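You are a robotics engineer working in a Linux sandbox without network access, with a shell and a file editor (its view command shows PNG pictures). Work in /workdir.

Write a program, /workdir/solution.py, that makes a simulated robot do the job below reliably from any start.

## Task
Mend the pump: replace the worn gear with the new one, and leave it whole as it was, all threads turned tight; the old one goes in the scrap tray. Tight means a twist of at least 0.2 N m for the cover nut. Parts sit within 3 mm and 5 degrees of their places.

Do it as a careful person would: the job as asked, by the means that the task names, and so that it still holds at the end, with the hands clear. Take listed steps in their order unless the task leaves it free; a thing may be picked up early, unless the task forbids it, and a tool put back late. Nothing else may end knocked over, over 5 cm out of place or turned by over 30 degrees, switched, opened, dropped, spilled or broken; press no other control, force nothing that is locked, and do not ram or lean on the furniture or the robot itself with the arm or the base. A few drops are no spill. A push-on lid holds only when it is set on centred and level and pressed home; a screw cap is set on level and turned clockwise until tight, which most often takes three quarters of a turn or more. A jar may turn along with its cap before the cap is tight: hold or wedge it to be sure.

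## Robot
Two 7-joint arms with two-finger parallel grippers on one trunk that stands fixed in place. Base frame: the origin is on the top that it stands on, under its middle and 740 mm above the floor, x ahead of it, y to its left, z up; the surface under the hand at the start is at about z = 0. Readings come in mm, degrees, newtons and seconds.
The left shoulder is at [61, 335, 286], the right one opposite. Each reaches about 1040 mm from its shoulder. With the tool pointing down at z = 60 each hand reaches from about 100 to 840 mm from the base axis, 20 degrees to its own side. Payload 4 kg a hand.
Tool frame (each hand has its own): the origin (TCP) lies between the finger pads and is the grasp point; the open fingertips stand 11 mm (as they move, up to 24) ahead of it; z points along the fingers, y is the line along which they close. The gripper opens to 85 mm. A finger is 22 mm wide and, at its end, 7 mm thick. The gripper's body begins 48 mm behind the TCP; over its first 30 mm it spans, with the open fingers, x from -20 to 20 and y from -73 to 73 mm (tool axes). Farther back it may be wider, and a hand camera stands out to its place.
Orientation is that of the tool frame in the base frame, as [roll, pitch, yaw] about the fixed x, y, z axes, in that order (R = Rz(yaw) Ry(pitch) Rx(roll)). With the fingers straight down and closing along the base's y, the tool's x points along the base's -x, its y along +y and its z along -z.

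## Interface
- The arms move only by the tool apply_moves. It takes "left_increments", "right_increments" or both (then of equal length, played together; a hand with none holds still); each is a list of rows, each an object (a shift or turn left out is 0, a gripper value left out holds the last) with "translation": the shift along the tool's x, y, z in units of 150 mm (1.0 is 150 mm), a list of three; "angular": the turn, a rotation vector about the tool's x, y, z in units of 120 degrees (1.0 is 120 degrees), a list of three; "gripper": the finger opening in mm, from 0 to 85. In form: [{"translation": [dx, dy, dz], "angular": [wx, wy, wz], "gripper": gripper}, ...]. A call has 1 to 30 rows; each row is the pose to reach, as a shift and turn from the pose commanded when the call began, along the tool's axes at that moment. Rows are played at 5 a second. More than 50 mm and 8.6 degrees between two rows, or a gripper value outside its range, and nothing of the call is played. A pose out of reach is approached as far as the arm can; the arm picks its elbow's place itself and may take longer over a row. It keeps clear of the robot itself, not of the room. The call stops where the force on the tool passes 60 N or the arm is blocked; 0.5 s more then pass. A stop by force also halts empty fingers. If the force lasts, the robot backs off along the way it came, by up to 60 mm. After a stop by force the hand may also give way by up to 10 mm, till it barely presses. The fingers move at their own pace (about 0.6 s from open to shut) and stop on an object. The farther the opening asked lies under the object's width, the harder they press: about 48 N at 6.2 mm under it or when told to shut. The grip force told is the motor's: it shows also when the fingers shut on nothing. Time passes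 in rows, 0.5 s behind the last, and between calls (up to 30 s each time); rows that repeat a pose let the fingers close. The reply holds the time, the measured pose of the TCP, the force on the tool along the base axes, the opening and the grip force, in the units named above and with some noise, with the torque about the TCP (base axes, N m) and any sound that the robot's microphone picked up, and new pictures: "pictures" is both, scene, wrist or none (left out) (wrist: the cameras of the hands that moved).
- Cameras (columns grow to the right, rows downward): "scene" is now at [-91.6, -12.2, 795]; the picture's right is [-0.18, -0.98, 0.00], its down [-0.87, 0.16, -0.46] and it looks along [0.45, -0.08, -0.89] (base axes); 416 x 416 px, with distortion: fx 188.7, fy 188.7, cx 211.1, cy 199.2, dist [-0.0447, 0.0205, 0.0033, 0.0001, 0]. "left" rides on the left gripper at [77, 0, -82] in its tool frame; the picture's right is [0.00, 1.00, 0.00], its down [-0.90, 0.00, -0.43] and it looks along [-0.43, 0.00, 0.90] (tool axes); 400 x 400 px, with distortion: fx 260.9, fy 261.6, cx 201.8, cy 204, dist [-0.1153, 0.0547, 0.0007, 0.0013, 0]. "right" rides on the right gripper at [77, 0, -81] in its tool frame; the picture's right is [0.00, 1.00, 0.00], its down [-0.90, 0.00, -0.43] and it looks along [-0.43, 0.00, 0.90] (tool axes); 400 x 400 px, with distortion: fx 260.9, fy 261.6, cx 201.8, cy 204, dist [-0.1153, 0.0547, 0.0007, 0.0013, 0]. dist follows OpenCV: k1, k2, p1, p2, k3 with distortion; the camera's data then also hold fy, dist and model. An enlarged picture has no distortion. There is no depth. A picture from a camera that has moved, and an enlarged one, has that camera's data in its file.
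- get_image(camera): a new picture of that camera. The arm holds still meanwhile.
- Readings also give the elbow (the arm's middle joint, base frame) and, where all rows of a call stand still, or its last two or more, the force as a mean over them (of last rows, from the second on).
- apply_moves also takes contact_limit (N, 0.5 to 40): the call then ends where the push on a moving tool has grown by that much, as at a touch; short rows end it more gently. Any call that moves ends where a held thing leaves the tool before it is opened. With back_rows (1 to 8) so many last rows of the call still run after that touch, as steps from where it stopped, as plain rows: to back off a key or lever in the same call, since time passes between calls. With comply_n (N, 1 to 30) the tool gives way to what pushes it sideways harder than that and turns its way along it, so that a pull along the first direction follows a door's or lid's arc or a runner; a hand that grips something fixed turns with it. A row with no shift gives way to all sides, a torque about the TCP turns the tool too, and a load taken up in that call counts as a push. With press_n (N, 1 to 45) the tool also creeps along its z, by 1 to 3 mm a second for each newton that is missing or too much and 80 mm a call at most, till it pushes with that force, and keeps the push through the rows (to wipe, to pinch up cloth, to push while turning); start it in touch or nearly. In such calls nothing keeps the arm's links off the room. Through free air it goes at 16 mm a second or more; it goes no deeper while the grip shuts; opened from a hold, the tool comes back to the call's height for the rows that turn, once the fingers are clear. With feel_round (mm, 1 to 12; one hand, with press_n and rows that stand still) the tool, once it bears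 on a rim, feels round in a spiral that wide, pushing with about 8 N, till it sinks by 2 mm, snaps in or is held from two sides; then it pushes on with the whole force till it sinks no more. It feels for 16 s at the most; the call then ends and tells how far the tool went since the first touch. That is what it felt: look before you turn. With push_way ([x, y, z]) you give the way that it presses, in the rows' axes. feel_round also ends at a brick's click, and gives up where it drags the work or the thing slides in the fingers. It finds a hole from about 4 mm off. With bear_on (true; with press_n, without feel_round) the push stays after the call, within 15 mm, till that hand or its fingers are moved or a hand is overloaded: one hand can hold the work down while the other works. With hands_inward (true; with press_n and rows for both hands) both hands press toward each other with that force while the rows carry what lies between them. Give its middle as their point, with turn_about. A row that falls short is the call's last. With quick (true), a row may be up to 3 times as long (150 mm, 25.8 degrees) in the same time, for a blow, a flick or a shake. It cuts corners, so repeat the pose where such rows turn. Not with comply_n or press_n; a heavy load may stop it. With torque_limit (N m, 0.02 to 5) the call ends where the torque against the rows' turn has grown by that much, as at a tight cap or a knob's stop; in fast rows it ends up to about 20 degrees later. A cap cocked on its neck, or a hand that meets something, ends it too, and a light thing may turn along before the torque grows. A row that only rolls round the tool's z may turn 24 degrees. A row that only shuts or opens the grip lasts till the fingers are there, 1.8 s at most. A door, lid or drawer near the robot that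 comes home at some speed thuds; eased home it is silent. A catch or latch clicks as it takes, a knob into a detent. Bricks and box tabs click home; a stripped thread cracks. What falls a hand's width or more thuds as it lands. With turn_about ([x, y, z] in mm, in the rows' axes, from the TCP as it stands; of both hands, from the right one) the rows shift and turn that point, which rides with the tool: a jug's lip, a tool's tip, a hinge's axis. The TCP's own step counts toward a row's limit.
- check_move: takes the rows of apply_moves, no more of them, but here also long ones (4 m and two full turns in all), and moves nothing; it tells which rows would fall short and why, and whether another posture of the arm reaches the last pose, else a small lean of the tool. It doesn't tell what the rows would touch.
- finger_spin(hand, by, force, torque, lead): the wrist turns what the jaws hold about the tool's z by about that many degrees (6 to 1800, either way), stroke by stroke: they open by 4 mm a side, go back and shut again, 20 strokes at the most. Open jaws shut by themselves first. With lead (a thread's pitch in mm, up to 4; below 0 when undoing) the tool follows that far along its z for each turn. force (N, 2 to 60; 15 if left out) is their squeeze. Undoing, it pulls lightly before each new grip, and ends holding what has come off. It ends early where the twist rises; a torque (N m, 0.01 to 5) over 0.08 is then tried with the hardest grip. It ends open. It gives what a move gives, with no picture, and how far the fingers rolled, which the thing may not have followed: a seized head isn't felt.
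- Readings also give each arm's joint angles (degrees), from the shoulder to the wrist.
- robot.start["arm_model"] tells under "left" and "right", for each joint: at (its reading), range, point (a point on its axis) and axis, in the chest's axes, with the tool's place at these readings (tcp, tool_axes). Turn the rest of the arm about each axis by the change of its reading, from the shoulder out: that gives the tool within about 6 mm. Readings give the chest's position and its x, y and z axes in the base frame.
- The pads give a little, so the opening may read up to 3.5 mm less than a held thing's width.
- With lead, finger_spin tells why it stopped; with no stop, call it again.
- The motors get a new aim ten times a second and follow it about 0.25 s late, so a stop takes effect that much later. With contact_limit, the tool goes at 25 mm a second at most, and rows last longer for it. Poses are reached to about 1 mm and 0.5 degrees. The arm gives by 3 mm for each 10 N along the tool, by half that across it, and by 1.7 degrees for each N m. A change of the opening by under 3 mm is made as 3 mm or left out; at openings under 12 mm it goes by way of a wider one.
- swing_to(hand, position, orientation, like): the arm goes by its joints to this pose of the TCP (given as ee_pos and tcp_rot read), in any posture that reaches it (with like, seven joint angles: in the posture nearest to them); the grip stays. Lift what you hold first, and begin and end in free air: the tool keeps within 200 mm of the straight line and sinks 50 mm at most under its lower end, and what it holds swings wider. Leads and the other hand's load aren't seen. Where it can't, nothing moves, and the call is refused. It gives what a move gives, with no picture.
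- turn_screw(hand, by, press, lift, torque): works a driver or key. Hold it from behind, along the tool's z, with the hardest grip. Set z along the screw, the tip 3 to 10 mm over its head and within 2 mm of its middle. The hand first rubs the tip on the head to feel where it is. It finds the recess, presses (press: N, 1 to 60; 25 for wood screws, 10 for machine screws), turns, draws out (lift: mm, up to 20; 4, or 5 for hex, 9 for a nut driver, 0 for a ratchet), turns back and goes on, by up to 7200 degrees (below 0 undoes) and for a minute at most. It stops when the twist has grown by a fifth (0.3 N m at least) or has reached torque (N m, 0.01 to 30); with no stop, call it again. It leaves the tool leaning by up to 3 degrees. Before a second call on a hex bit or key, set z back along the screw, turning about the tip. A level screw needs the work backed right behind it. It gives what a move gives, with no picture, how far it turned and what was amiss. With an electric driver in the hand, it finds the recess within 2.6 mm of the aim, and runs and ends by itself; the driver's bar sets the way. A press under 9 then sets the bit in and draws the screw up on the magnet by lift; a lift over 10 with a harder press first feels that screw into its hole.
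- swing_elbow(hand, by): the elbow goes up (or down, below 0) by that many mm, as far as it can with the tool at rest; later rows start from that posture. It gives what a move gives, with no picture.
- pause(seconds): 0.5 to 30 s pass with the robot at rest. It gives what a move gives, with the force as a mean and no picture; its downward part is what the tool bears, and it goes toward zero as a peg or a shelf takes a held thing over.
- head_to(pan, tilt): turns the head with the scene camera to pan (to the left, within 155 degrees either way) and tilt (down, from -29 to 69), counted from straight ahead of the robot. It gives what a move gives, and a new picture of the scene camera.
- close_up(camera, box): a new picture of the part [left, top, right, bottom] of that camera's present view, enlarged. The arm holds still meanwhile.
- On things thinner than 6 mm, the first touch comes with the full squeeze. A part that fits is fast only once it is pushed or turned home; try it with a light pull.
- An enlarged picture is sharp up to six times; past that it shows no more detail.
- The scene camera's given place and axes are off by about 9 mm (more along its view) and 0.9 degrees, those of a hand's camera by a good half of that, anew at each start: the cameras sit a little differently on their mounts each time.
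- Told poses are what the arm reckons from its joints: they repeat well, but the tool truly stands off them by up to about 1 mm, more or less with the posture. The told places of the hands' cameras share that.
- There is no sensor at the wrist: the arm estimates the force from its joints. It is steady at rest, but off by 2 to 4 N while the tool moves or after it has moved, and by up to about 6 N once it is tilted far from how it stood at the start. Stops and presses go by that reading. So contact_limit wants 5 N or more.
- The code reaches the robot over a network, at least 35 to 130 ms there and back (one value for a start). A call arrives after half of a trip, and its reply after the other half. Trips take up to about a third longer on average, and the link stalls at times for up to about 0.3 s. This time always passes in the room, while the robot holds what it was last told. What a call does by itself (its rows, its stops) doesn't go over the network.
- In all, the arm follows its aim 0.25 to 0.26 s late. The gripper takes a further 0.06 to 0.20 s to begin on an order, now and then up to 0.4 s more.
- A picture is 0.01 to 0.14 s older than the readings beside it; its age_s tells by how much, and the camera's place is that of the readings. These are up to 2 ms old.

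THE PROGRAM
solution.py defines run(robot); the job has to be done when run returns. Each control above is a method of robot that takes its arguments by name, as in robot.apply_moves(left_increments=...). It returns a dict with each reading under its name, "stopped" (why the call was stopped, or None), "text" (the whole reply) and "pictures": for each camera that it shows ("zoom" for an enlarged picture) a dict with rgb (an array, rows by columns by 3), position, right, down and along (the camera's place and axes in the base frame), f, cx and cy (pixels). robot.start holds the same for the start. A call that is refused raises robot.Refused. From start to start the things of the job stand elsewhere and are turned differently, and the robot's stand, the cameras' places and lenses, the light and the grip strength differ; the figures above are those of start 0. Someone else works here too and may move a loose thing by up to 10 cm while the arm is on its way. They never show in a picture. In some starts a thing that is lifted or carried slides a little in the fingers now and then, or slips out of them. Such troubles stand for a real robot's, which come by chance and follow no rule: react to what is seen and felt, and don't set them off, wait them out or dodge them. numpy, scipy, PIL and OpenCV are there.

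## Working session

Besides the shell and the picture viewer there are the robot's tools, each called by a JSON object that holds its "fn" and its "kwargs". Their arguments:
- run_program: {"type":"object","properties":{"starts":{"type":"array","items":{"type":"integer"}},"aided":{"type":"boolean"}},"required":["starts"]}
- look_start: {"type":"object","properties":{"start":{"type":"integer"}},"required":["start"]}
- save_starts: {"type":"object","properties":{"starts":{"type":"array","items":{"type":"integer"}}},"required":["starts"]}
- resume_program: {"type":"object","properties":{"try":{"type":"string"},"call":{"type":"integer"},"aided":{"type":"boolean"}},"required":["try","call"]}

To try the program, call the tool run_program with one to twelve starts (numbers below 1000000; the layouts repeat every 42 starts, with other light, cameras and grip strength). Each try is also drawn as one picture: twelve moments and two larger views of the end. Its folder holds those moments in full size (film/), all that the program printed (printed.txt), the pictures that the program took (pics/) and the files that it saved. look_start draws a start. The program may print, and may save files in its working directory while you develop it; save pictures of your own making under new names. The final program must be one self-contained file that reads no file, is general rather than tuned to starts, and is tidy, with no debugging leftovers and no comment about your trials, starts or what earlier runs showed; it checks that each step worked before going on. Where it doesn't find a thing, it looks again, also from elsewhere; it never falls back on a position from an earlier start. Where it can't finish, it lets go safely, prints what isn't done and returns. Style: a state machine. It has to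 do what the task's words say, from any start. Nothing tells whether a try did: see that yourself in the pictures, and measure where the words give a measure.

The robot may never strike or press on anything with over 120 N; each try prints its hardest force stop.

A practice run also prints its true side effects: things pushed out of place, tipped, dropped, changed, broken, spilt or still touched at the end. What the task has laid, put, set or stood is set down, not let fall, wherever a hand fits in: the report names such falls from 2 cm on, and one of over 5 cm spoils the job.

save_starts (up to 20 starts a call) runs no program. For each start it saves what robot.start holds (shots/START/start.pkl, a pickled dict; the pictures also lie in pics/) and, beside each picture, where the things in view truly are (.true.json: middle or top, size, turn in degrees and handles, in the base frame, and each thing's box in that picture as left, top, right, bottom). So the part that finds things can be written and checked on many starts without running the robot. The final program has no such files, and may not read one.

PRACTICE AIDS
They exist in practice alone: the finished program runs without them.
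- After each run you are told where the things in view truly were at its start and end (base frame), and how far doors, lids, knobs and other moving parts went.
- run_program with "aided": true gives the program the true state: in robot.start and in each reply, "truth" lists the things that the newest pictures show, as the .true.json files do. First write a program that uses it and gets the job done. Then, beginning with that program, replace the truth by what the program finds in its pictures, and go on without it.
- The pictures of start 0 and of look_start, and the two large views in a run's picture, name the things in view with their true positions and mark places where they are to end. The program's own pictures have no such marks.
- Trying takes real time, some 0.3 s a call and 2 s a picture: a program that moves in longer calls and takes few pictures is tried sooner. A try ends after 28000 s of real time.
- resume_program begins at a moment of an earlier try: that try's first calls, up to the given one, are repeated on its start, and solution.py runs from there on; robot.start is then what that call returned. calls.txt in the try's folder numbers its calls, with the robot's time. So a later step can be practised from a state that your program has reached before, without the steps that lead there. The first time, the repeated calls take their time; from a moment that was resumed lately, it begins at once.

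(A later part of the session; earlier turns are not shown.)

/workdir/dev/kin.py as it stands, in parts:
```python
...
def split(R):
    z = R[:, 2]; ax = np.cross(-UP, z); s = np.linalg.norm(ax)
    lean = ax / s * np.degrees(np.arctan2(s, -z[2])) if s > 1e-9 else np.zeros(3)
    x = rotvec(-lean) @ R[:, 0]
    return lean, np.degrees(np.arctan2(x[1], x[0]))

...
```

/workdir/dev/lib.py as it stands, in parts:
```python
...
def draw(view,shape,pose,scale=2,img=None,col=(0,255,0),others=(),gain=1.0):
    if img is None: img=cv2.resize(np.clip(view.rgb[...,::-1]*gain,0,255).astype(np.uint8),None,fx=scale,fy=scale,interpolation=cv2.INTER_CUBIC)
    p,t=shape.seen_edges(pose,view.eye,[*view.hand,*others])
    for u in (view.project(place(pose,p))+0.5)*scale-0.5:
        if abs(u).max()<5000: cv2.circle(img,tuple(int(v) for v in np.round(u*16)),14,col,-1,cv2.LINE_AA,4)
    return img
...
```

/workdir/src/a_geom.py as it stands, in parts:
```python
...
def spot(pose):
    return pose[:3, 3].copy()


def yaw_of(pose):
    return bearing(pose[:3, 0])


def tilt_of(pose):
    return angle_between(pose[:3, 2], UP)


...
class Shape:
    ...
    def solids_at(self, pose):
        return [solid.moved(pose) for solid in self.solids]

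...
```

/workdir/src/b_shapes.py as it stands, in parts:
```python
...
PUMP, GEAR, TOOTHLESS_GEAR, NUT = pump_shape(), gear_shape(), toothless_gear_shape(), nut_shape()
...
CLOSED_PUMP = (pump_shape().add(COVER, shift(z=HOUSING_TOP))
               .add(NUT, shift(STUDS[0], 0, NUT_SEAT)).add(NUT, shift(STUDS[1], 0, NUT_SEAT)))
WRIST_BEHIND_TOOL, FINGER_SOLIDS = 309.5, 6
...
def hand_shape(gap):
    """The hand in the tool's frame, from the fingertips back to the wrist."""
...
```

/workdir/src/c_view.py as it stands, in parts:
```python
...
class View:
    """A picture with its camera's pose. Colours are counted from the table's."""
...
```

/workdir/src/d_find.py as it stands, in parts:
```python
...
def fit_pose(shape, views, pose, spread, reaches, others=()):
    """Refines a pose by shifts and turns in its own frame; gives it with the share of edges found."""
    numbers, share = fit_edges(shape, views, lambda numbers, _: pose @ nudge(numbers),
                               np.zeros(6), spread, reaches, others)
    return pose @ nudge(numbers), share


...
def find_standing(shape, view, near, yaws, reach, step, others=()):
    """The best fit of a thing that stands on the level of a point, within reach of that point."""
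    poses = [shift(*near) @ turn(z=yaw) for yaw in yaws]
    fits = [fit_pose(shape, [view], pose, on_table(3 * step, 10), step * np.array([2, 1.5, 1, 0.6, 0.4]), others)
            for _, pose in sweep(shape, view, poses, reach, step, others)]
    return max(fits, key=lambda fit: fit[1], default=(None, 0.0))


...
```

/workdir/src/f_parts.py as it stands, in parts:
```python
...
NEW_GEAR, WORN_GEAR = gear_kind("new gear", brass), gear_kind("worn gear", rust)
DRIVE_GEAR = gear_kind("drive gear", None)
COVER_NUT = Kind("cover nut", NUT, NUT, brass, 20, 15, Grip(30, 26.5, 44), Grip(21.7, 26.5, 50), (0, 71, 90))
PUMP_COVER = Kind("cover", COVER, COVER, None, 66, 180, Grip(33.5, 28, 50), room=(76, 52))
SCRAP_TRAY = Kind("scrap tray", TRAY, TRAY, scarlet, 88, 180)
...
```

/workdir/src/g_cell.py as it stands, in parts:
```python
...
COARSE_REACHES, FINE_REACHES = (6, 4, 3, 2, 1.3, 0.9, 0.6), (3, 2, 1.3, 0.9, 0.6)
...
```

{"fn": "run_program", "kwargs": {"starts": [0,1,5,10,22,26,29,39,41,13], "aided": true}}

```text
start 0: the program ran to its end; ended at 53 s after 47 calls; force stops 0; side effects: none; picture: runs/016_start0/film.png
truly, at the start (base frame, mm): new gear middle [189.0, 233.0, 22.0], turned 177.0 degrees; pump cover middle [213.0, 90.0, 62.0], turned -90.0 degrees; cover nut middle [213.0, 136.0, 73.0], turned -90.0 degrees; cover nut middle [213.0, 44.0, 73.0], turned -90.0 degrees; scrap tray top [203.0, -250.0, 4.0], turned -90.0 degrees; leaflet middle [600.0, -36.0, 133.0], turned -96.0 degrees; gear holder middle [178.0, 420.0, 9.0], turned -90.0 degrees; scrap tray middle [203.0, -250.0, 15.0], turned -90.0 degrees
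truly, at the end (base frame, mm): new gear middle [189.0, 233.0, 22.0], turned 177.0 degrees; pump cover middle [213.0, 90.0, 62.0], turned -90.0 degrees; cover nut middle [213.0, 136.0, 73.0], turned -90.0 degrees; cover nut middle [213.0, 44.0, 73.0], turned -90.0 degrees; scrap tray top [203.0, -250.0, 4.0], turned -90.0 degrees; gear holder middle [178.0, 420.0, 9.0], turned -90.0 degrees; long roller middle [-27.0, -170.0, 23.0], turned -98.0 degrees; scrap tray middle [203.0, -250.0, 15.0], turned -90.0 degrees
[   0] SURVEY 0
[  12]   survey pump [213.6  95.4  -0. ] y-90.9 t0.0 leaflet [593.2 -34.8  -0. ] y-97.7 t0.0 tray [ 197.2 -236.9    0. ] y0.0 t0.0 right
[  12] MEASURE_PUMP 0
[  27]   calibrate right [ 5.2 -1.2  2.2] [0.58, -0.36, -0.13] pump [212.4  90.4   0. ] y-90.1 t0.0
[  27] FIND_NEW_GEAR 0
[  44]   measure new gear [223.5  58.3  15. ] False [14, 16] 0.04 None 
[  52]   measure new gear [214.7 147.   15. ] True [18, 20] 0.91 [188.  232.2  37.4] y-75.3 t179.6 err [-0.9 -0.7 -6.1] dyaw -0.3 ttilt 0
[  52] UNDO_NUT 0
[  52] cpu 9 s, 21 pictures

start 1: the program ran to its end; ended at 60 s after 74 calls; force stops 0; side effects: none; picture: runs/016_start1/film.png
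truly, at the start (base frame, mm): new gear middle [207.0, -137.0, 16.0], turned 61.0 degrees; pump cover middle [510.0, -87.0, 62.0], turned 0.0 degrees; cover nut middle [464.0, -87.0, 73.0], turned 0.0 degrees; cover nut middle [556.0, -87.0, 73.0], turned 0.0 degrees; scrap tray top [850.0, -97.0, 4.0], turned 0.0 degrees; gear holder middle [247.0, -208.0, 9.0], turned -34.0 degrees; leaflet middle [532.0, 300.0, 133.0], turned -3.0 degrees; long roller middle [770.0, -327.0, 23.0], turned -8.0 degrees
truly, at the end (base frame, mm): new gear middle [207.0, -137.0, 16.0], turned 61.0 degrees; pump cover middle [510.0, -87.0, 62.0], turned 0.0 degrees; cover nut middle [464.0, -87.0, 73.0], turned 0.0 degrees; cover nut middle [556.0, -87.0, 73.0], turned 0.0 degrees; scrap tray top [850.0, -97.0, 4.0], turned 0.0 degrees; gear holder middle [247.0, -208.0, 9.0], turned -34.0 degrees; leaflet middle [532.0, 300.0, 133.0], turned -3.0 degrees
[   0] SURVEY 0
[  11]   survey pump [522.7 -84.1   0. ] y0.8 t0.0 leaflet [537.  305.6  -0. ] y-1.5 t0.0 tray [870.6 -90.7   0. ] y0.0 t0.0 right
[  11] MEASURE_PUMP 0
[  23]   calibrate right [4.1 2.1 3.9] [0.08, -0.06, -0.88] pump [510.  -87.5   0. ] y0.3 t0.0
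[  23] FIND_NEW_GEAR 0
[  33]   measure new gear [539.  -88.5  15. ] False [15, 17] 0.00 None 
[  39]   measure new gear [ 219.6 -139.    15. ] False [15, 17] 0.00 None 
[  49]   measure new gear [461.9 -89.1  15. ] False [15, 17] 0.00 None 
[  52]   measure new gear [567.8 -87.3  15. ] False [31, 33] 0.00 None 
[  60]   measure new gear [ 205.7 -140.8   15. ] True [35, 37] 0.73 [ 207.9 -156.1   28.3] y-119.0 t123.1 err [ 0.4 -1.1  0.5] dyaw 0.0 ttilt 123
[  60] UNDO_NUT 0
[  60] cpu 12 s, 38 pictures

start 5: the program ran to its end; ended at 45 s after 46 calls; force stops 0; side effects: none; picture: runs/016_start5/film.png
truly, at the start (base frame, mm): new gear middle [96.0, -200.0, 22.0], turned -29.0 degrees; pump cover middle [510.0, -87.0, 62.0], turned 0.0 degrees; cover nut middle [464.0, -87.0, 73.0], turned 0.0 degrees; cover nut middle [556.0, -87.0, 73.0], turned 0.0 degrees; scrap tray top [850.0, -97.0, 4.0], turned 0.0 degrees; leaflet middle [463.0, 214.0, 133.0], turned -1.0 degrees; long roller middle [770.0, -327.0, 23.0], turned -8.0 degrees; gear holder middle [180.0, -122.0, 9.0], turned 0.0 degrees
truly, at the end (base frame, mm): new gear middle [96.0, -200.0, 22.0], turned -29.0 degrees; pump cover middle [510.0, -87.0, 62.0], turned 0.0 degrees; cover nut middle [464.0, -87.0, 73.0], turned 0.0 degrees; cover nut middle [556.0, -87.0, 73.0], turned 0.0 degrees; scrap tray top [850.0, -97.0, 4.0], turned 0.0 degrees; gear holder middle [180.0, -122.0, 9.0], turned 0.0 degrees; leaflet middle [463.0, 214.0, 133.0], turned -1.0 degrees
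[   0] SURVEY 0
[  12]   survey pump [528.  -94.8   0. ] y0.1 t0.0 leaflet [471.3 209.8   0. ] y0.1 t0.0 tray [ 881.1 -104.3    0. ] y0.0 t0.0 right
[  12] MEASURE_PUMP 0
[  25]   calibrate right [ 0.7 -2.5  6.3] [0.25, -0.38, 0.25] pump [510.5 -87.4   0. ] y-0.3 t0.0
[  25] FIND_NEW_GEAR 0
[  38]   measure new gear [ 543.6 -104.6   15. ] False [15, 17] 0.00 None 
[  45]   measure new gear [ 107.4 -213.5   15. ] True [20, 22] 0.67 [  94.8 -200.7    0. ] y6.4 t0.0 err [-1.2 -0.7 -0.5] dyaw -0.6 ttilt 0
[  45] UNDO_NUT 0
[  45] cpu 9 s, 23 pictures

start 10: the program ran to its end; ended at 72 s after 60 calls; force stops 0; side effects: none; picture: runs/016_start10/film.png
truly, at the start (base frame, mm): new gear middle [82.0, 230.0, 22.0], turned -52.0 degrees; pump cover middle [213.0, -110.0, 62.0], turned -90.0 degrees; cover nut middle [213.0, -64.0, 73.0], turned -90.0 degrees; cover nut middle [213.0, -156.0, 73.0], turned -90.0 degrees; leaflet middle [587.0, 7.0, 133.0], turned -88.0 degrees; scrap tray middle [203.0, -450.0, 15.0], turned -90.0 degrees
truly, at the end (base frame, mm): new gear middle [82.0, 230.0, 22.0], turned -52.0 degrees; pump cover middle [213.0, -110.0, 62.0], turned -90.0 degrees; cover nut middle [213.0, -64.0, 73.0], turned -90.0 degrees; cover nut middle [213.0, -156.0, 73.0], turned -90.0 degrees; scrap tray top [203.0, -450.0, 4.0], turned -90.0 degrees; gear holder middle [178.0, 220.0, 9.0], turned -90.0 degrees
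[   0] SURVEY 0
[  11]   survey pump [ 219.2 -112.8    0. ] y-88.9 t0.0 leaflet [603.6  16.3   0. ] y-87.8 t0.0 tray [ 229.1 -434.4    0. ] y0.0 t0.0 left
[  11] MEASURE_PUMP 0
[  26]   calibrate left [  4.4   2.2 -12.6] [0.2, -0.59, 0.39] pump [ 212.7 -110.7    0. ] y-90.1 t0.0
[  26] FIND_NEW_GEAR 0
[  42]   measure new gear [217.3 -68.1  15. ] False [14, 16] 0.14 None 
[  46]   measure new gear [253.6 -81.6  15. ] False [14, 16] 0.14 None 
[  49]    check_move: row 17, 18, 19, 20, 21, 25, 26 (row 17: joint 7 at its end (1 is at the shoulder); short by 0.0 mm and 123.0 degrees; another posture of the arm reach
[  58]   measure new gear [ 83.6 234.   15. ] False [14, 16] 0.14 None 
[  72]   measure new gear [217.3 -69.7  15. ] True [23, 25] 0.70 [ 82.2 229.   38. ] y-52.5 t179.7 err [ 0.2 -0.9 -5.5] dyaw -0.5 ttilt 0
[  72] UNDO_NUT 0
[  72] cpu 10 s, 26 pictures

start 22: the program ran to its end; ended at 283 s after 302 calls; force stops 0; side effects: none; picture: runs/016_start22/film.png
truly, at the start (base frame, mm): new gear middle [61.0, 223.0, 22.0], turned -68.0 degrees; pump cover middle [213.0, -110.0, 62.0], turned -90.0 degrees; cover nut middle [213.0, -64.0, 73.0], turned -90.0 degrees; cover nut middle [213.0, -156.0, 73.0], turned -90.0 degrees; scrap tray top [203.0, -450.0, 4.0], turned -90.0 degrees; leaflet middle [495.0, -213.0, 133.0], turned -91.0 degrees; scrap tray middle [203.0, -450.0, 15.0], turned -90.0 degrees
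truly, at the end (base frame, mm): new gear middle [61.0, 223.0, 22.0], turned -68.0 degrees; pump cover middle [213.0, -110.0, 62.0], turned -90.0 degrees; cover nut middle [213.0, -64.0, 73.0], turned -90.0 degrees; cover nut middle [213.0, -156.0, 73.0], turned -90.0 degrees; scrap tray top [203.0, -450.0, 4.0], turned -90.0 degrees; gear holder middle [178.0, 220.0, 9.0], turned -90.0 degrees; scrap tray middle [203.0, -450.0, 15.0], turned -90.0 degrees; leaflet middle [495.0, -213.0, 133.0], turned -91.0 degrees
[   0] SURVEY 0
[  11]   survey pump [ 207.7 -113.     0. ] y-88.5 t0.0 leaflet [ 498.7 -207.7    0. ] y-89.0 t0.0 tray [ 221.3 -435.2    0. ] y0.0 t0.0 left
[  11] MEASURE_PUMP 0
[  27]   calibrate left [-1.  -0.4 -4.3] [-0.05, 0.34, -0.36] pump [ 212.8 -110.4    0. ] y-89.6 t0.0
[  27] FIND_NEW_GEAR 0
[  46]   measure new gear [215.3 -74.5  15. ] False [14, 16] 0.00 None 
[  59]   measure new gear [ 47.3 219.8  15. ] False [18, 20] 0.48 None 
[  71]   measure new gear [214.4 -74.4  15. ] False [18, 20] 0.48 None 
[  76]   measure new gear [ 214.6 -172.8   15. ] False [24, 26] 0.11 None 
[  89]   measure new gear [ 47.  219.7  15. ] False [24, 26] 0.11 None 
[  96]   measure new gear [ 217.  -161.2   15. ] False [24, 26] 0.11 None 
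[ 116]   measure new gear [ 211.6 -126.3   15. ] False [24, 26] 0.11 None 
[ 122]   measure new gear [257.  -96.7  15. ] False [24, 26] 0.11 None 
[ 128]   measure new gear [ 241.7 -188.9   15. ] False [58, 60] 0.10 None 
[ 132]   measure new gear [250.7 -96.3  15. ] False [58, 60] 0.10 None 
[ 137]   measure new gear [ 240.5 -188.1   15. ] False [58, 60] 0.10 None 
Setback while finding the new gear: the new gear is not to be found.
[ 160]   measure new gear [215.8 -73.5  15. ] False [58, 60] 0.10 None 
[ 172]   measure new gear [ 47. 220.  15.] False [58, 60] 0.10 None 
[ 177]   measure new gear [213.6 -73.   15. ] False [58, 60] 0.10 None 
[ 182]   measure new gear [ 215.3 -173.    15. ] False [89, 91] 0.13 None 
[ 196]   measure new gear [ 47.1 219.9  15. ] False [89, 91] 0.13 None 
[ 217]   measure new gear [ 220.7 -156.8   15. ] False [105, 107] 0.00 None 
[ 229]   measure new gear [215.8 -36.8  15. ] False [110, 112] 0.12 None 
[ 238]   measure new gear [237.9 -90.6  15. ] False [110, 112] 0.12 None 
[ 243]   measure new gear [ 241.9 -189.    15. ] False [125, 127] 0.11 None 
[ 247]   measure new gear [251.3 -96.   15. ] False [125, 127] 0.11 None 
[ 252]   measure new gear [ 241.3 -188.8   15. ] False [125, 127] 0.11 None 
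Setback while finding the new gear: the new gear is not to be found.
[ 274]   measure new gear [216.1 -74.8  15. ] False [146, 148] 0.00 None 
[ 282]   measure new gear [ 47.1 220.   15. ] True [150, 152] 0.57 [ 60.7 222.2   0. ] y4.0 t0.0 err [-0.3 -0.8 -0.5] dyaw 0.0 ttilt 0
[ 282] UNDO_NUT 0
[ 282] cpu 41 s, 153 pictures

start 26: the program ran to its end; ended at 72 s after 80 calls; force stops 0; side effects: none; picture: runs/016_start26/film.png
truly, at the start (base frame, mm): pump cover middle [213.0, -10.0, 62.0], turned -90.0 degrees; cover nut middle [213.0, 36.0, 73.0], turned -90.0 degrees; cover nut middle [213.0, -56.0, 73.0], turned -90.0 degrees; scrap tray top [203.0, -350.0, 4.0], turned -90.0 degrees; leaflet middle [477.0, 18.0, 133.0], turned -82.0 degrees; scrap tray middle [203.0, -350.0, 15.0], turned -90.0 degrees; gear holder middle [178.0, 320.0, 9.0], turned -90.0 degrees
truly, at the end (base frame, mm): pump cover middle [213.0, -10.0, 62.0], turned -90.0 degrees; cover nut middle [213.0, 36.0, 73.0], turned -90.0 degrees; cover nut middle [213.0, -56.0, 73.0], turned -90.0 degrees; scrap tray top [203.0, -350.0, 4.0], turned -90.0 degrees; long roller middle [-27.0, -270.0, 23.0], turned -98.0 degrees; scrap tray middle [203.0, -350.0, 15.0], turned -90.0 degrees; leaflet middle [477.0, 18.0, 133.0], turned -82.0 degrees; gear holder middle [178.0, 320.0, 9.0], turned -90.0 degrees
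[   0] SURVEY 0
[  12]   survey pump [227.3 -18.6  -0. ] y-89.8 t0.0 leaflet [493.    8.3  -0. ] y-82.7 t0.0 tray [ 216.9 -352.8    0. ] y0.0 t0.0 right
[  12] MEASURE_PUMP 0
Setback while measuring the pump: the pump is not to be seen well from two sides.
Setback while measuring the pump: the pump is not to be seen well from two sides.
Setback while measuring the pump: the pump is not to be seen well from two sides.
[  61]   calibrate right [-3.3 -2.1 16.9] [-0.04, 0.7, -1.04] pump [213.6  -8.4   0. ] y-88.3 t0.0
[  61] FIND_NEW_GEAR 0
[  72]   measure new gear [248.8  23.6  15. ] True [32, 34] 0.60 [191.5  21.2  51.5] y-127.0 t108.0 
[  72] UNDO_NUT 0
[  72] cpu 9 s, 35 pictures

start 29: the program ran to its end; ended at 116 s after 92 calls; force stops 0; side effects: none; picture: runs/016_start29/film.png
truly, at the start (base frame, mm): new gear middle [34.0, 209.0, 22.0], turned 43.0 degrees; pump cover middle [213.0, -210.0, 62.0], turned -90.0 degrees; cover nut middle [213.0, -164.0, 73.0], turned -90.0 degrees; cover nut middle [213.0, -256.0, 73.0], turned -90.0 degrees; leaflet middle [581.0, -236.0, 133.0], turned -78.0 degrees; scrap tray middle [203.0, -550.0, 15.0], turned -90.0 degrees
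truly, at the end (base frame, mm): new gear middle [34.0, 209.0, 22.0], turned 43.0 degrees; pump cover middle [213.0, -210.0, 62.0], turned -90.0 degrees; cover nut middle [213.0, -164.0, 73.0], turned -90.0 degrees; cover nut middle [213.0, -256.0, 73.0], turned -90.0 degrees; scrap tray top [203.0, -550.0, 4.0], turned -90.0 degrees; gear holder middle [178.0, 120.0, 9.0], turned -90.0 degrees; scrap tray middle [203.0, -550.0, 15.0], turned -90.0 degrees
[   0] SURVEY 0
[  13]   survey pump [ 206.4 -190.3   -0. ] y-89.0 t0.0 leaflet [ 573.7 -208.6   -0. ] y-75.5 t0.0 tray [ 240.3 -510.9    0. ] y0.0 t0.0 left
[  13] MEASURE_PUMP 0
[  32]   calibrate left [ 1.2 -2.3 12.9] [0.32, -0.27, 0.52] pump [ 213.2 -209.9    0. ] y-90.4 t0.0
[  32] FIND_NEW_GEAR 0
[  68]   calibrate right [ 2.5 -0.7 -5.2] [0.01, -0.08, -0.11] pump [ 213.2 -209.9    0. ] y-90.4 t0.0
[  74]   measure new gear [ 22.5 222.   15. ] False [17, 25] 0.52 None 
[  91]   measure new gear [ 222.8 -249.1   15. ] False [17, 25] 0.52 None 
[  95]   measure new gear [ 222.8 -154.3   15. ] False [31, 33] 0.14 None 
[ 104]   measure new gear [ 225.6 -162.8   15. ] False [31, 33] 0.14 None 
[ 115]   measure new gear [ 22.5 221.7  15. ] True [42, 44] 0.89 [ 34.2 208.7  36.9] y-101.0 t179.6 err [ 0.4 -0.2 -6.6] dyaw -0.0 ttilt 0
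[ 115] UNDO_NUT 0
[ 115] cpu 16 s, 45 pictures

start 39: the program ran to its end; ended at 56 s after 69 calls; force stops 0; side effects: none; picture: runs/016_start39/film.png
truly, at the start (base frame, mm): new gear middle [77.0, -212.0, 22.0], turned -35.0 degrees; pump cover middle [510.0, -87.0, 62.0], turned 0.0 degrees; cover nut middle [464.0, -87.0, 73.0], turned 0.0 degrees; cover nut middle [556.0, -87.0, 73.0], turned 0.0 degrees; scrap tray top [850.0, -97.0, 4.0], turned 0.0 degrees; leaflet middle [415.0, 249.0, 133.0], turned -11.0 degrees; long roller middle [770.0, -327.0, 23.0], turned -8.0 degrees
truly, at the end (base frame, mm): new gear middle [77.0, -212.0, 22.0], turned -35.0 degrees; pump cover middle [510.0, -87.0, 62.0], turned 0.0 degrees; cover nut middle [464.0, -87.0, 73.0], turned 0.0 degrees; cover nut middle [556.0, -87.0, 73.0], turned 0.0 degrees; scrap tray top [850.0, -97.0, 4.0], turned 0.0 degrees; gear holder middle [180.0, -122.0, 9.0], turned 0.0 degrees; leaflet middle [415.0, 249.0, 133.0], turned -11.0 degrees
[   0] SURVEY 0
[  12]   survey pump [492.2 -72.   -0. ] y-0.4 t0.0 leaflet [406.4 262.4  -0. ] y-11.3 t0.0 tray [821.7 -83.8   0. ] y0.0 t0.0 right
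[  12] MEASURE_PUMP 0
[  23]   calibrate right [ 1.4  1.4 -7.6] [-0.29, -0.81, 0.82] pump [508.1 -86.7   0. ] y-0.7 t0.0
[  23] FIND_NEW_GEAR 0
[  34]   measure new gear [491.7 -73.8  15. ] False [15, 17] 0.25 None 
[  39]   measure new gear [585.8 -74.7  15. ] False [15, 17] 0.25 None 
[  43]   measure new gear [491.9 -73.8  15. ] False [23, 25] 0.09 None 
[  48]   measure new gear [586.6 -74.7  15. ] False [27, 29] 0.10 None 
[  56]   measure new gear [  63.8 -193.9   15. ] True [31, 33] 0.84 [  75.7 -212.1   -0. ] y0.5 t0.0 err [-1.3 -0.1 -0.5] dyaw -0.5 ttilt 0
[  56] UNDO_NUT 0
[  56] cpu 13 s, 34 pictures

start 41: the program ran to its end; ended at 58 s after 54 calls; force stops 0; side effects: none; picture: runs/016_start41/film.png
truly, at the start (base frame, mm): new gear middle [203.0, 281.0, 16.0], turned 155.0 degrees; pump cover middle [263.0, 140.0, 62.0], turned -90.0 degrees; cover nut middle [263.0, 186.0, 73.0], turned -90.0 degrees; cover nut middle [263.0, 94.0, 73.0], turned -90.0 degrees; scrap tray top [253.0, -200.0, 4.0], turned -90.0 degrees; leaflet middle [575.0, 86.0, 133.0], turned -107.0 degrees; scrap tray middle [253.0, -200.0, 15.0], turned -90.0 degrees; gear holder middle [228.0, 470.0, 9.0], turned -90.0 degrees
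truly, at the end (base frame, mm): new gear middle [203.0, 281.0, 16.0], turned 155.0 degrees; pump cover middle [263.0, 140.0, 62.0], turned -90.0 degrees; cover nut middle [263.0, 186.0, 73.0], turned -90.0 degrees; cover nut middle [263.0, 94.0, 73.0], turned -90.0 degrees; scrap tray top [253.0, -200.0, 4.0], turned -90.0 degrees; long roller middle [23.0, -120.0, 23.0], turned -98.0 degrees; gear holder middle [228.0, 470.0, 9.0], turned -90.0 degrees; scrap tray middle [253.0, -200.0, 15.0], turned -90.0 degrees; leaflet middle [575.0, 86.0, 133.0], turned -107.0 degrees
[   0] SURVEY 0
[  12]   survey pump [253.6 126.2  -0. ] y-90.3 t0.0 leaflet [565.7  71.8  -0. ] y-107.7 t0.0 tray [ 242.5 -213.2    0. ] y0.0 t0.0 right
[  12] MEASURE_PUMP 0
[  27]   calibrate right [2.3 1.5 5.9] [0.07, -0.54, -0.02] pump [262.9 139.9   0. ] y-90.1 t0.0
[  27] FIND_NEW_GEAR 0
[  45]   measure new gear [269.7 178.9  15. ] False None 0.00 None 
[  50]   measure new gear [271.2  83.7  15. ] False [17, 19] 0.11 None 
[  58]   measure new gear [195.4 264.5  15. ] True [21, 23] 0.88 [202.1 262.   28.6] y-62.3 t123.0 err [-0.1 -1.   0.9] dyaw -1.3 ttilt 123
[  58] UNDO_NUT 0
[  58] cpu 12 s, 24 pictures

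start 13: the program ran to its end; ended at 49 s after 54 calls; force stops 0; side effects: none; picture: runs/016_start13/film.png
truly, at the start (base frame, mm): new gear middle [212.0, 148.0, 22.0], turned -104.0 degrees; pump cover middle [213.0, -60.0, 62.0], turned -90.0 degrees; cover nut middle [213.0, -14.0, 73.0], turned -90.0 degrees; cover nut middle [213.0, -106.0, 73.0], turned -90.0 degrees; scrap tray top [203.0, -400.0, 4.0], turned -90.0 degrees; leaflet middle [557.0, -184.0, 133.0], turned -71.0 degrees; scrap tray middle [203.0, -400.0, 15.0], turned -90.0 degrees
truly, at the end (base frame, mm): new gear middle [212.0, 148.0, 22.0], turned -104.0 degrees; pump cover middle [213.0, -60.0, 62.0], turned -90.0 degrees; cover nut middle [213.0, -14.0, 73.0], turned -90.0 degrees; cover nut middle [213.0, -106.0, 73.0], turned -90.0 degrees; scrap tray top [203.0, -400.0, 4.0], turned -90.0 degrees; gear holder middle [178.0, 270.0, 9.0], turned -90.0 degrees; leaflet middle [557.0, -184.0, 133.0], turned -71.0 degrees
[   0] SURVEY 0
[  11]   survey pump [209.9 -46.5  -0. ] y-90.0 t0.0 leaflet [ 553.7 -170.2   -0. ] y-69.7 t0.0 tray [ 204.6 -371.5    0. ] y0.0 t0.0 right
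[  11] MEASURE_PUMP 0
[  24]   calibrate right [-3.6 -0.7 10. ] [0.12, -0.09, -0.52] pump [213.2 -60.7   0. ] y-90.0 t0.0
[  24] FIND_NEW_GEAR 0
[  36]   measure new gear [228.7 -93.6  15. ] False [14, 16] 0.00 None 
[  40]   measure new gear [223.2   2.2  15. ] False [14, 16] 0.00 None 
[  49]   measure new gear [210.6 160.6  15. ] True [21, 23] 0.59 [213.3 147.   -0. ] y3.8 t0.0 err [ 1.3 -1.  -0.5] dyaw -0.2 ttilt 0
[  49] UNDO_NUT 0
[  49] cpu 8 s, 24 pictures
```

```bash
cd /workdir && cat dev/mont.py && cat >> dev/lib.py <<'EOF'

KINDS=[COVER_NUT,COVER_NUT,PUMP_COVER,SCRAP_TRAY,NEW_GEAR,WORN_GEAR,DRIVE_GEAR]
def load(run):
    f=glob.glob(f'/workdir/runs/{run}/log.pkl')[0]
    return pickle.load(open(f,'rb'))
def logview(L,i):
    e=L['views'][i]; pic={**e['pic'],'rgb':cv2.imdecode(e['pic']['rgb'],1)}
    hand=hand_shape(round(e['gap'])).solids_at(e['tool'])[:FINGER_SOLIDS] if e['tool'] is not None else []
    v=View(pic,e['told'],e['corr'],e['tc'],hand); v.e=e; v.idx=i
    return v
def tile(imgs,cols,out,labels=None):
    h=max(i.shape[0] for i in imgs); w=max(i.shape[1] for i in imgs)
    rows=-(-len(imgs)//cols); M=np.zeros((rows*h,cols*w,3),np.uint8)
    for k,i in enumerate(imgs):
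        i=i.copy()
        if labels: cv2.putText(i,str(labels[k]),(4,16),0,0.55,(0,0,255),2)
        M[k//cols*h:k//cols*h+i.shape[0],k%cols*w:k%cols*w+i.shape[1]]=i
    cv2.imwrite(out,M)
EOF
cat > dev/v.py <<'EOF'
# v.py run idx,idx.. [scale] [cols] [draw]
exec(open('/workdir/dev/lib.py').read())
imgs=[];labs=[]
sc=float(sys.argv[2]); cols=int(sys.argv[3]); dr=sys.argv[4]
for spec in sys.argv[5:]:
    run,ids=spec.split(':'); L=load(run)
    for i in eval('['+ids+']'):
        v=logview(L,i); img=cv2.resize(v.rgb[...,::-1],None,fx=sc,fy=sc,interpolation=cv2.INTER_CUBIC)
        if 'p' in dr and v.e['pump'] is not None: draw(v,PUMP,v.e['pump'],sc,img,(255,0,0))
        if 'k' in dr:
            for k,(p,s) in zip(KINDS,v.e['parts']):
                if p is not None: draw(v,k.shape,p,sc,img,(0,0,255))
        if 'f' in dr:
            fs=[f for f in L['fits'] if i in f[1] and f[4][0] is not None]
            if fs: draw(v,KINDS[fs[-1][0]].shape,fs[-1][4][0],sc,img)
        imgs.append(img); labs.append(f"{run[4:]} {i} t{v.e['clock']:.0f}")
tile(imgs,cols,sys.argv[1],labs)
EOF
python3 dev/v.py /tmp/a.png 0.8 5 - '016_start26:*range(0,20)'; python3 dev/v.py /tmp/b.png 1 4 f 016_start0:18,20 016_start22:18,20 016_start13:21,23 016_start5:20,22 016_start26:32,34 016_start29:17,25
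```

```text
import sys,cv2,numpy as np
def mont(files,out,cols=3,scale=1.0,labels=None):
    ims=[]
    for i,f in enumerate(files):
        im=cv2.imread(f) if isinstance(f,str) else f
        ims.append(im)
    h=max(i.shape[0] for i in ims); w=max(i.shape[1] for i in ims)
    rows=(len(ims)+cols-1)//cols
    W=int(w*scale);H=int(h*scale)
    M=np.zeros((rows*H,cols*W,3),np.uint8)
    for k,im in enumerate(ims):
        im=cv2.resize(im,None,fx=scale,fy=scale,interpolation=cv2.INTER_CUBIC if scale>1 else cv2.INTER_AREA)[:H,:W]
        if labels: cv2.putText(im,str(labels[k]),(4,16),0,0.5,(0,255,255),1)
        r,c=divmod(k,cols); M[r*H:r*H+im.shape[0],c*W:c*W+im.shape[1]]=im
    cv2.imwrite(out,M)
if __name__=='__main__':
    out=sys.argv[1];cols=int(sys.argv[2]);sc=float(sys.argv[3]);fs=sys.argv[4:]
    mont(fs,out,cols,sc,[f.replace('/pics','').replace('.png','')[-28:] for f in fs])
```

View /tmp/a.png

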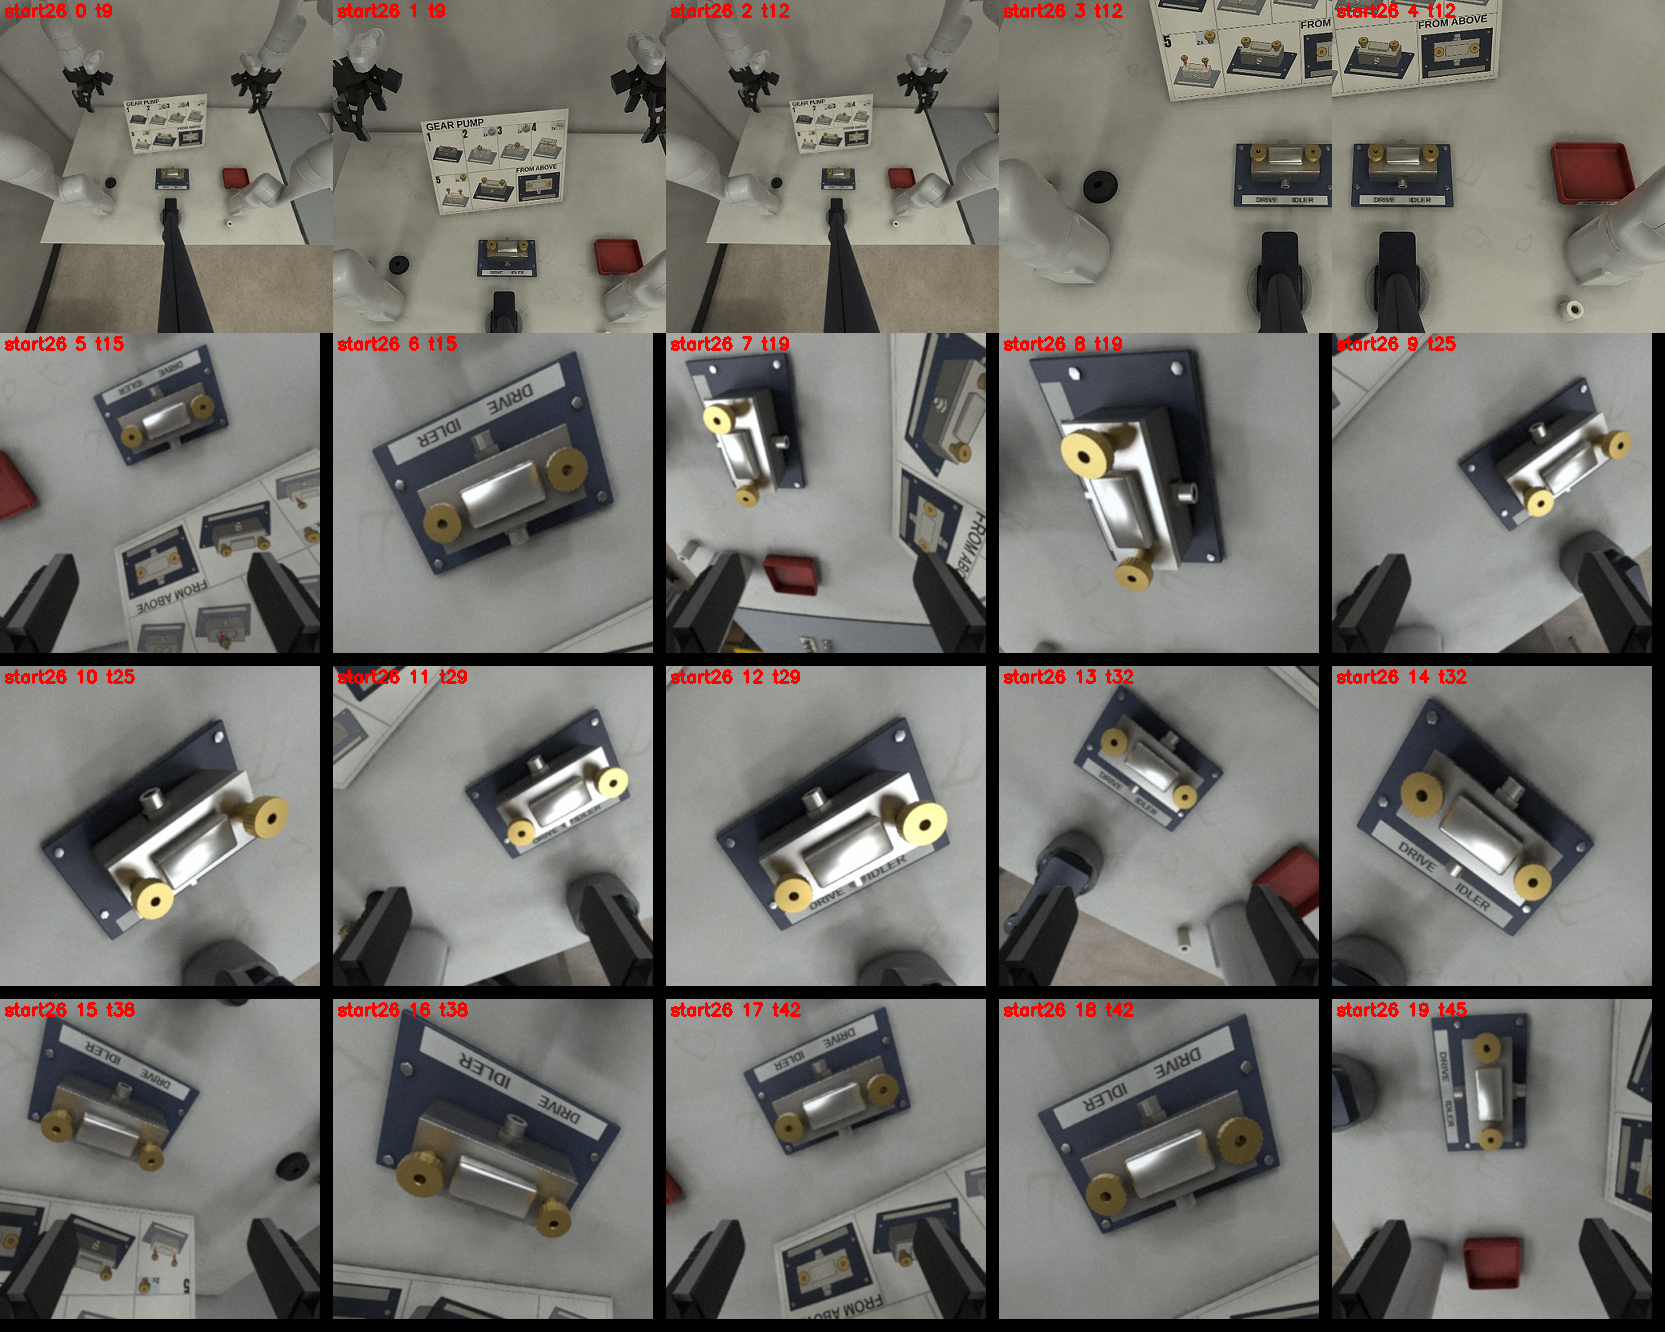

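View /tmp/b.png

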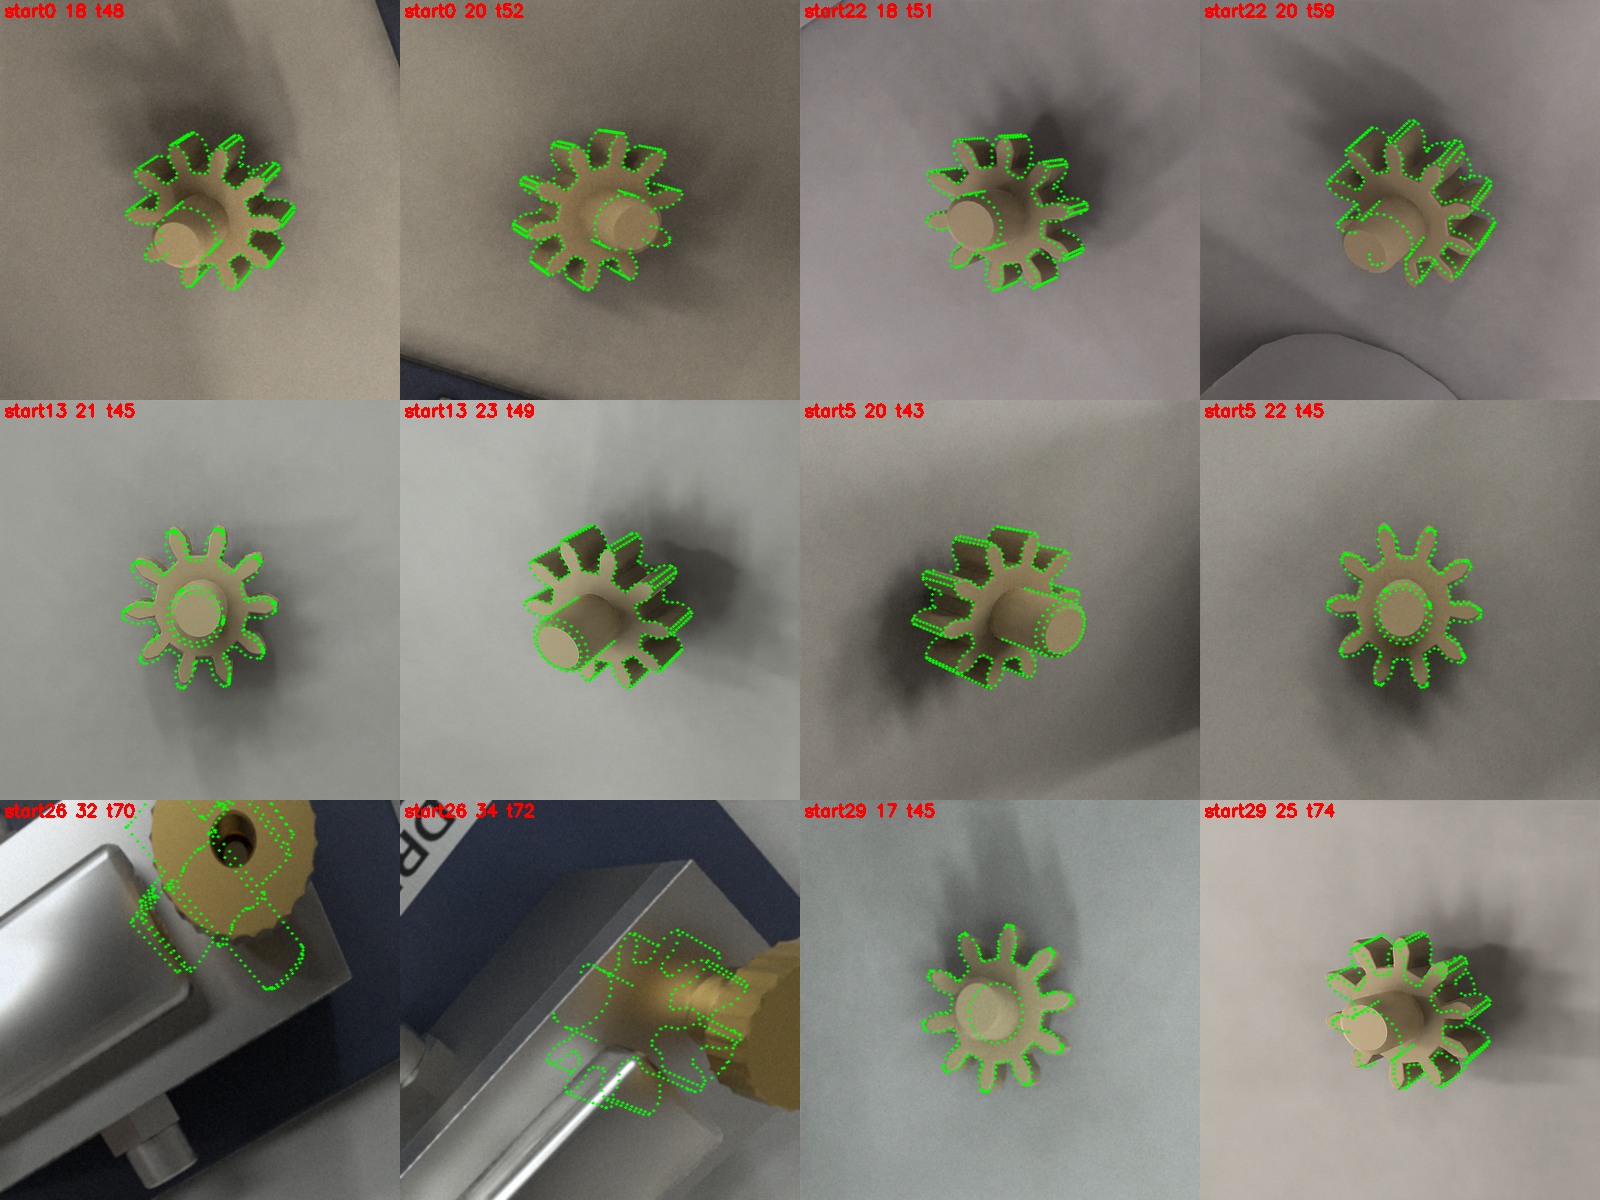

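```bash
cd /workdir && cat > dev/t6.py <<'EOF'
exec(open('/workdir/dev/lib.py').read())
imgs=[];labs=[]
for s in sys.argv[1:]:
    L=load('016_start'+s)
    ids=[i for i,e in enumerate(L['views']) if e['cam']!='scene' and np.allclose(e['corr'],np.eye(4)) and e['pic']['f']>280][:6]
    for i in ids:
        v=logview(L,i); pump=v.e['pump']
        pose,sh=find_standing(CLOSED_PUMP,v,spot(pump),yaw_of(pump)+np.arange(-6,7,2),42,3)
        p2,sh2=fit_pose(CLOSED_PUMP,[v],pose,[3,3,5,1,1,1],COARSE_REACHES)
        p3,sh3=fit_pose(CLOSED_PUMP,[v],pose,[8,8,15,2,2,2],(6,6,4,3,2,1.3,0.9,0.6))
        print(s,i,spot(pose),'%.2f'%sh,spot(p2),'%.2f'%sh2,spot(p3),'%.2f'%sh3, 'tilt %.1f'%tilt_of(p3))
        if s=='26': imgs.append(draw(v,CLOSED_PUMP,p3,1.3))
if imgs: tile(imgs,3,'/tmp/a.png')
EOF
python3 dev/t6.py 26 39 0 10 13 29
```

```text
26 6 [208.77 -13.53   0.  ] 0.45 [209.1   -9.3   16.01] 0.93 [209.12  -9.31  16.2 ] 0.93 tilt 0.2
26 8 [208.49  -7.17  -0.  ] 0.36 [211.43  -3.89   6.91] 0.56 [215.7   -2.66  14.75] 0.87 tilt 0.4
26 10 [210.85 -12.02  -0.  ] 0.42 [212.83 -11.04   3.04] 0.46 [216.75  -8.92  10.03] 0.59 tilt 1.2
26 12 [209.7   -9.34  -0.  ] 0.40 [210.12  -9.09   0.04] 0.40 [211.06 -10.54   5.1 ] 0.51 tilt 0.6
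26 14 [215.41 -11.97  -0.  ] 0.38 [215.69  -9.07  12.28] 0.60 [216.41  -7.62  16.21] 0.90 tilt 0.2
26 16 [213.6  -11.48  -0.  ] 0.43 [213.   -10.47   1.39] 0.46 [208.82 -15.98  14.52] 0.86 tilt 0.6
39 7 [507.99 -87.29  -0.  ] 0.59 [506.45 -86.93  -7.22] 0.94 [506.44 -86.94  -7.34] 0.94 tilt 0.3
39 9 [508.14 -85.18  -0.  ] 0.48 [507.97 -88.49  -6.49] 0.81 [507.94 -88.64  -6.7 ] 0.81 tilt 0.2
39 11 [509.75 -85.75  -0.  ] 0.44 [509.52 -85.98  -7.53] 0.90 [509.52 -86.    -7.64] 0.91 tilt 0.5
0 6 [215.38  86.75   0.  ] 0.84 [215.5   87.07   2.36] 0.94 [215.52  87.08   2.41] 0.94 tilt 0.5
0 8 [207.86  86.74   0.  ] 0.79 [209.13  87.2    2.53] 0.89 [209.18  87.21   2.63] 0.89 tilt 0.5
0 10 [211.34  94.25   0.  ] 0.71 [210.99  94.36   2.  ] 0.90 [210.98  94.36   2.  ] 0.90 tilt 0.5
10 6 [ 216.33 -113.93    0.  ] 0.45 [ 217.66 -111.14  -12.07] 0.92 [ 217.67 -111.13  -12.24] 0.92 tilt 0.4
10 8 [ 220.03 -108.87   -0.  ] 0.53 [ 214.12 -105.09  -10.16] 0.81 [ 213.58 -104.26  -11.16] 0.90 tilt 0.5
10 10 [ 208.9  -106.61   -0.  ] 0.37 [ 207.89 -110.7   -11.74] 0.93 [ 207.86 -110.72  -11.87] 0.93 tilt 0.4
13 6 [213.17 -68.13   0.  ] 0.55 [212.93 -66.73   9.86] 0.94 [212.94 -66.73   9.97] 0.94 tilt 0.3
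13 8 [219.2  -66.02   0.  ] 0.43 [219.01 -61.35   9.01] 0.99 [219.03 -61.27   9.12] 0.98 tilt 0.5
13 10 [213.22 -54.76   0.  ] 0.48 [211.79 -55.38   9.06] 0.87 [211.77 -55.36   9.16] 0.86 tilt 0.2
29 9 [ 212.65 -208.93   -0.  ] 0.47 [ 212.17 -210.79   12.23] 0.89 [ 212.18 -210.78   12.39] 0.89 tilt 0.4
29 11 [ 211.12 -213.92    0.  ] 0.41 [ 214.69 -214.49   10.36] 0.86 [ 215.53 -215.58   11.96] 0.82 tilt 0.2
29 13 [ 216.26 -210.93   -0.  ] 0.41 [ 215.9  -208.03   13.02] 0.92 [ 215.91 -207.95   13.17] 0.92 tilt 0.3
29 19 [ 214.44 -212.98   -0.  ] 0.70 [ 214.72 -213.49   -3.91] 0.97 [ 214.72 -213.5    -3.96] 0.97 tilt 0.5
29 21 [ 211.53 -211.14   -0.  ] 0.68 [ 210.02 -210.99   -3.66] 0.90 [ 209.97 -210.98   -3.74] 0.90 tilt 0.4
29 23 [ 214.04 -207.96   -0.  ] 0.70 [ 214.2  -208.16   -4.63] 0.94 [ 214.2  -208.16   -4.69] 0.94 tilt 0.1
```

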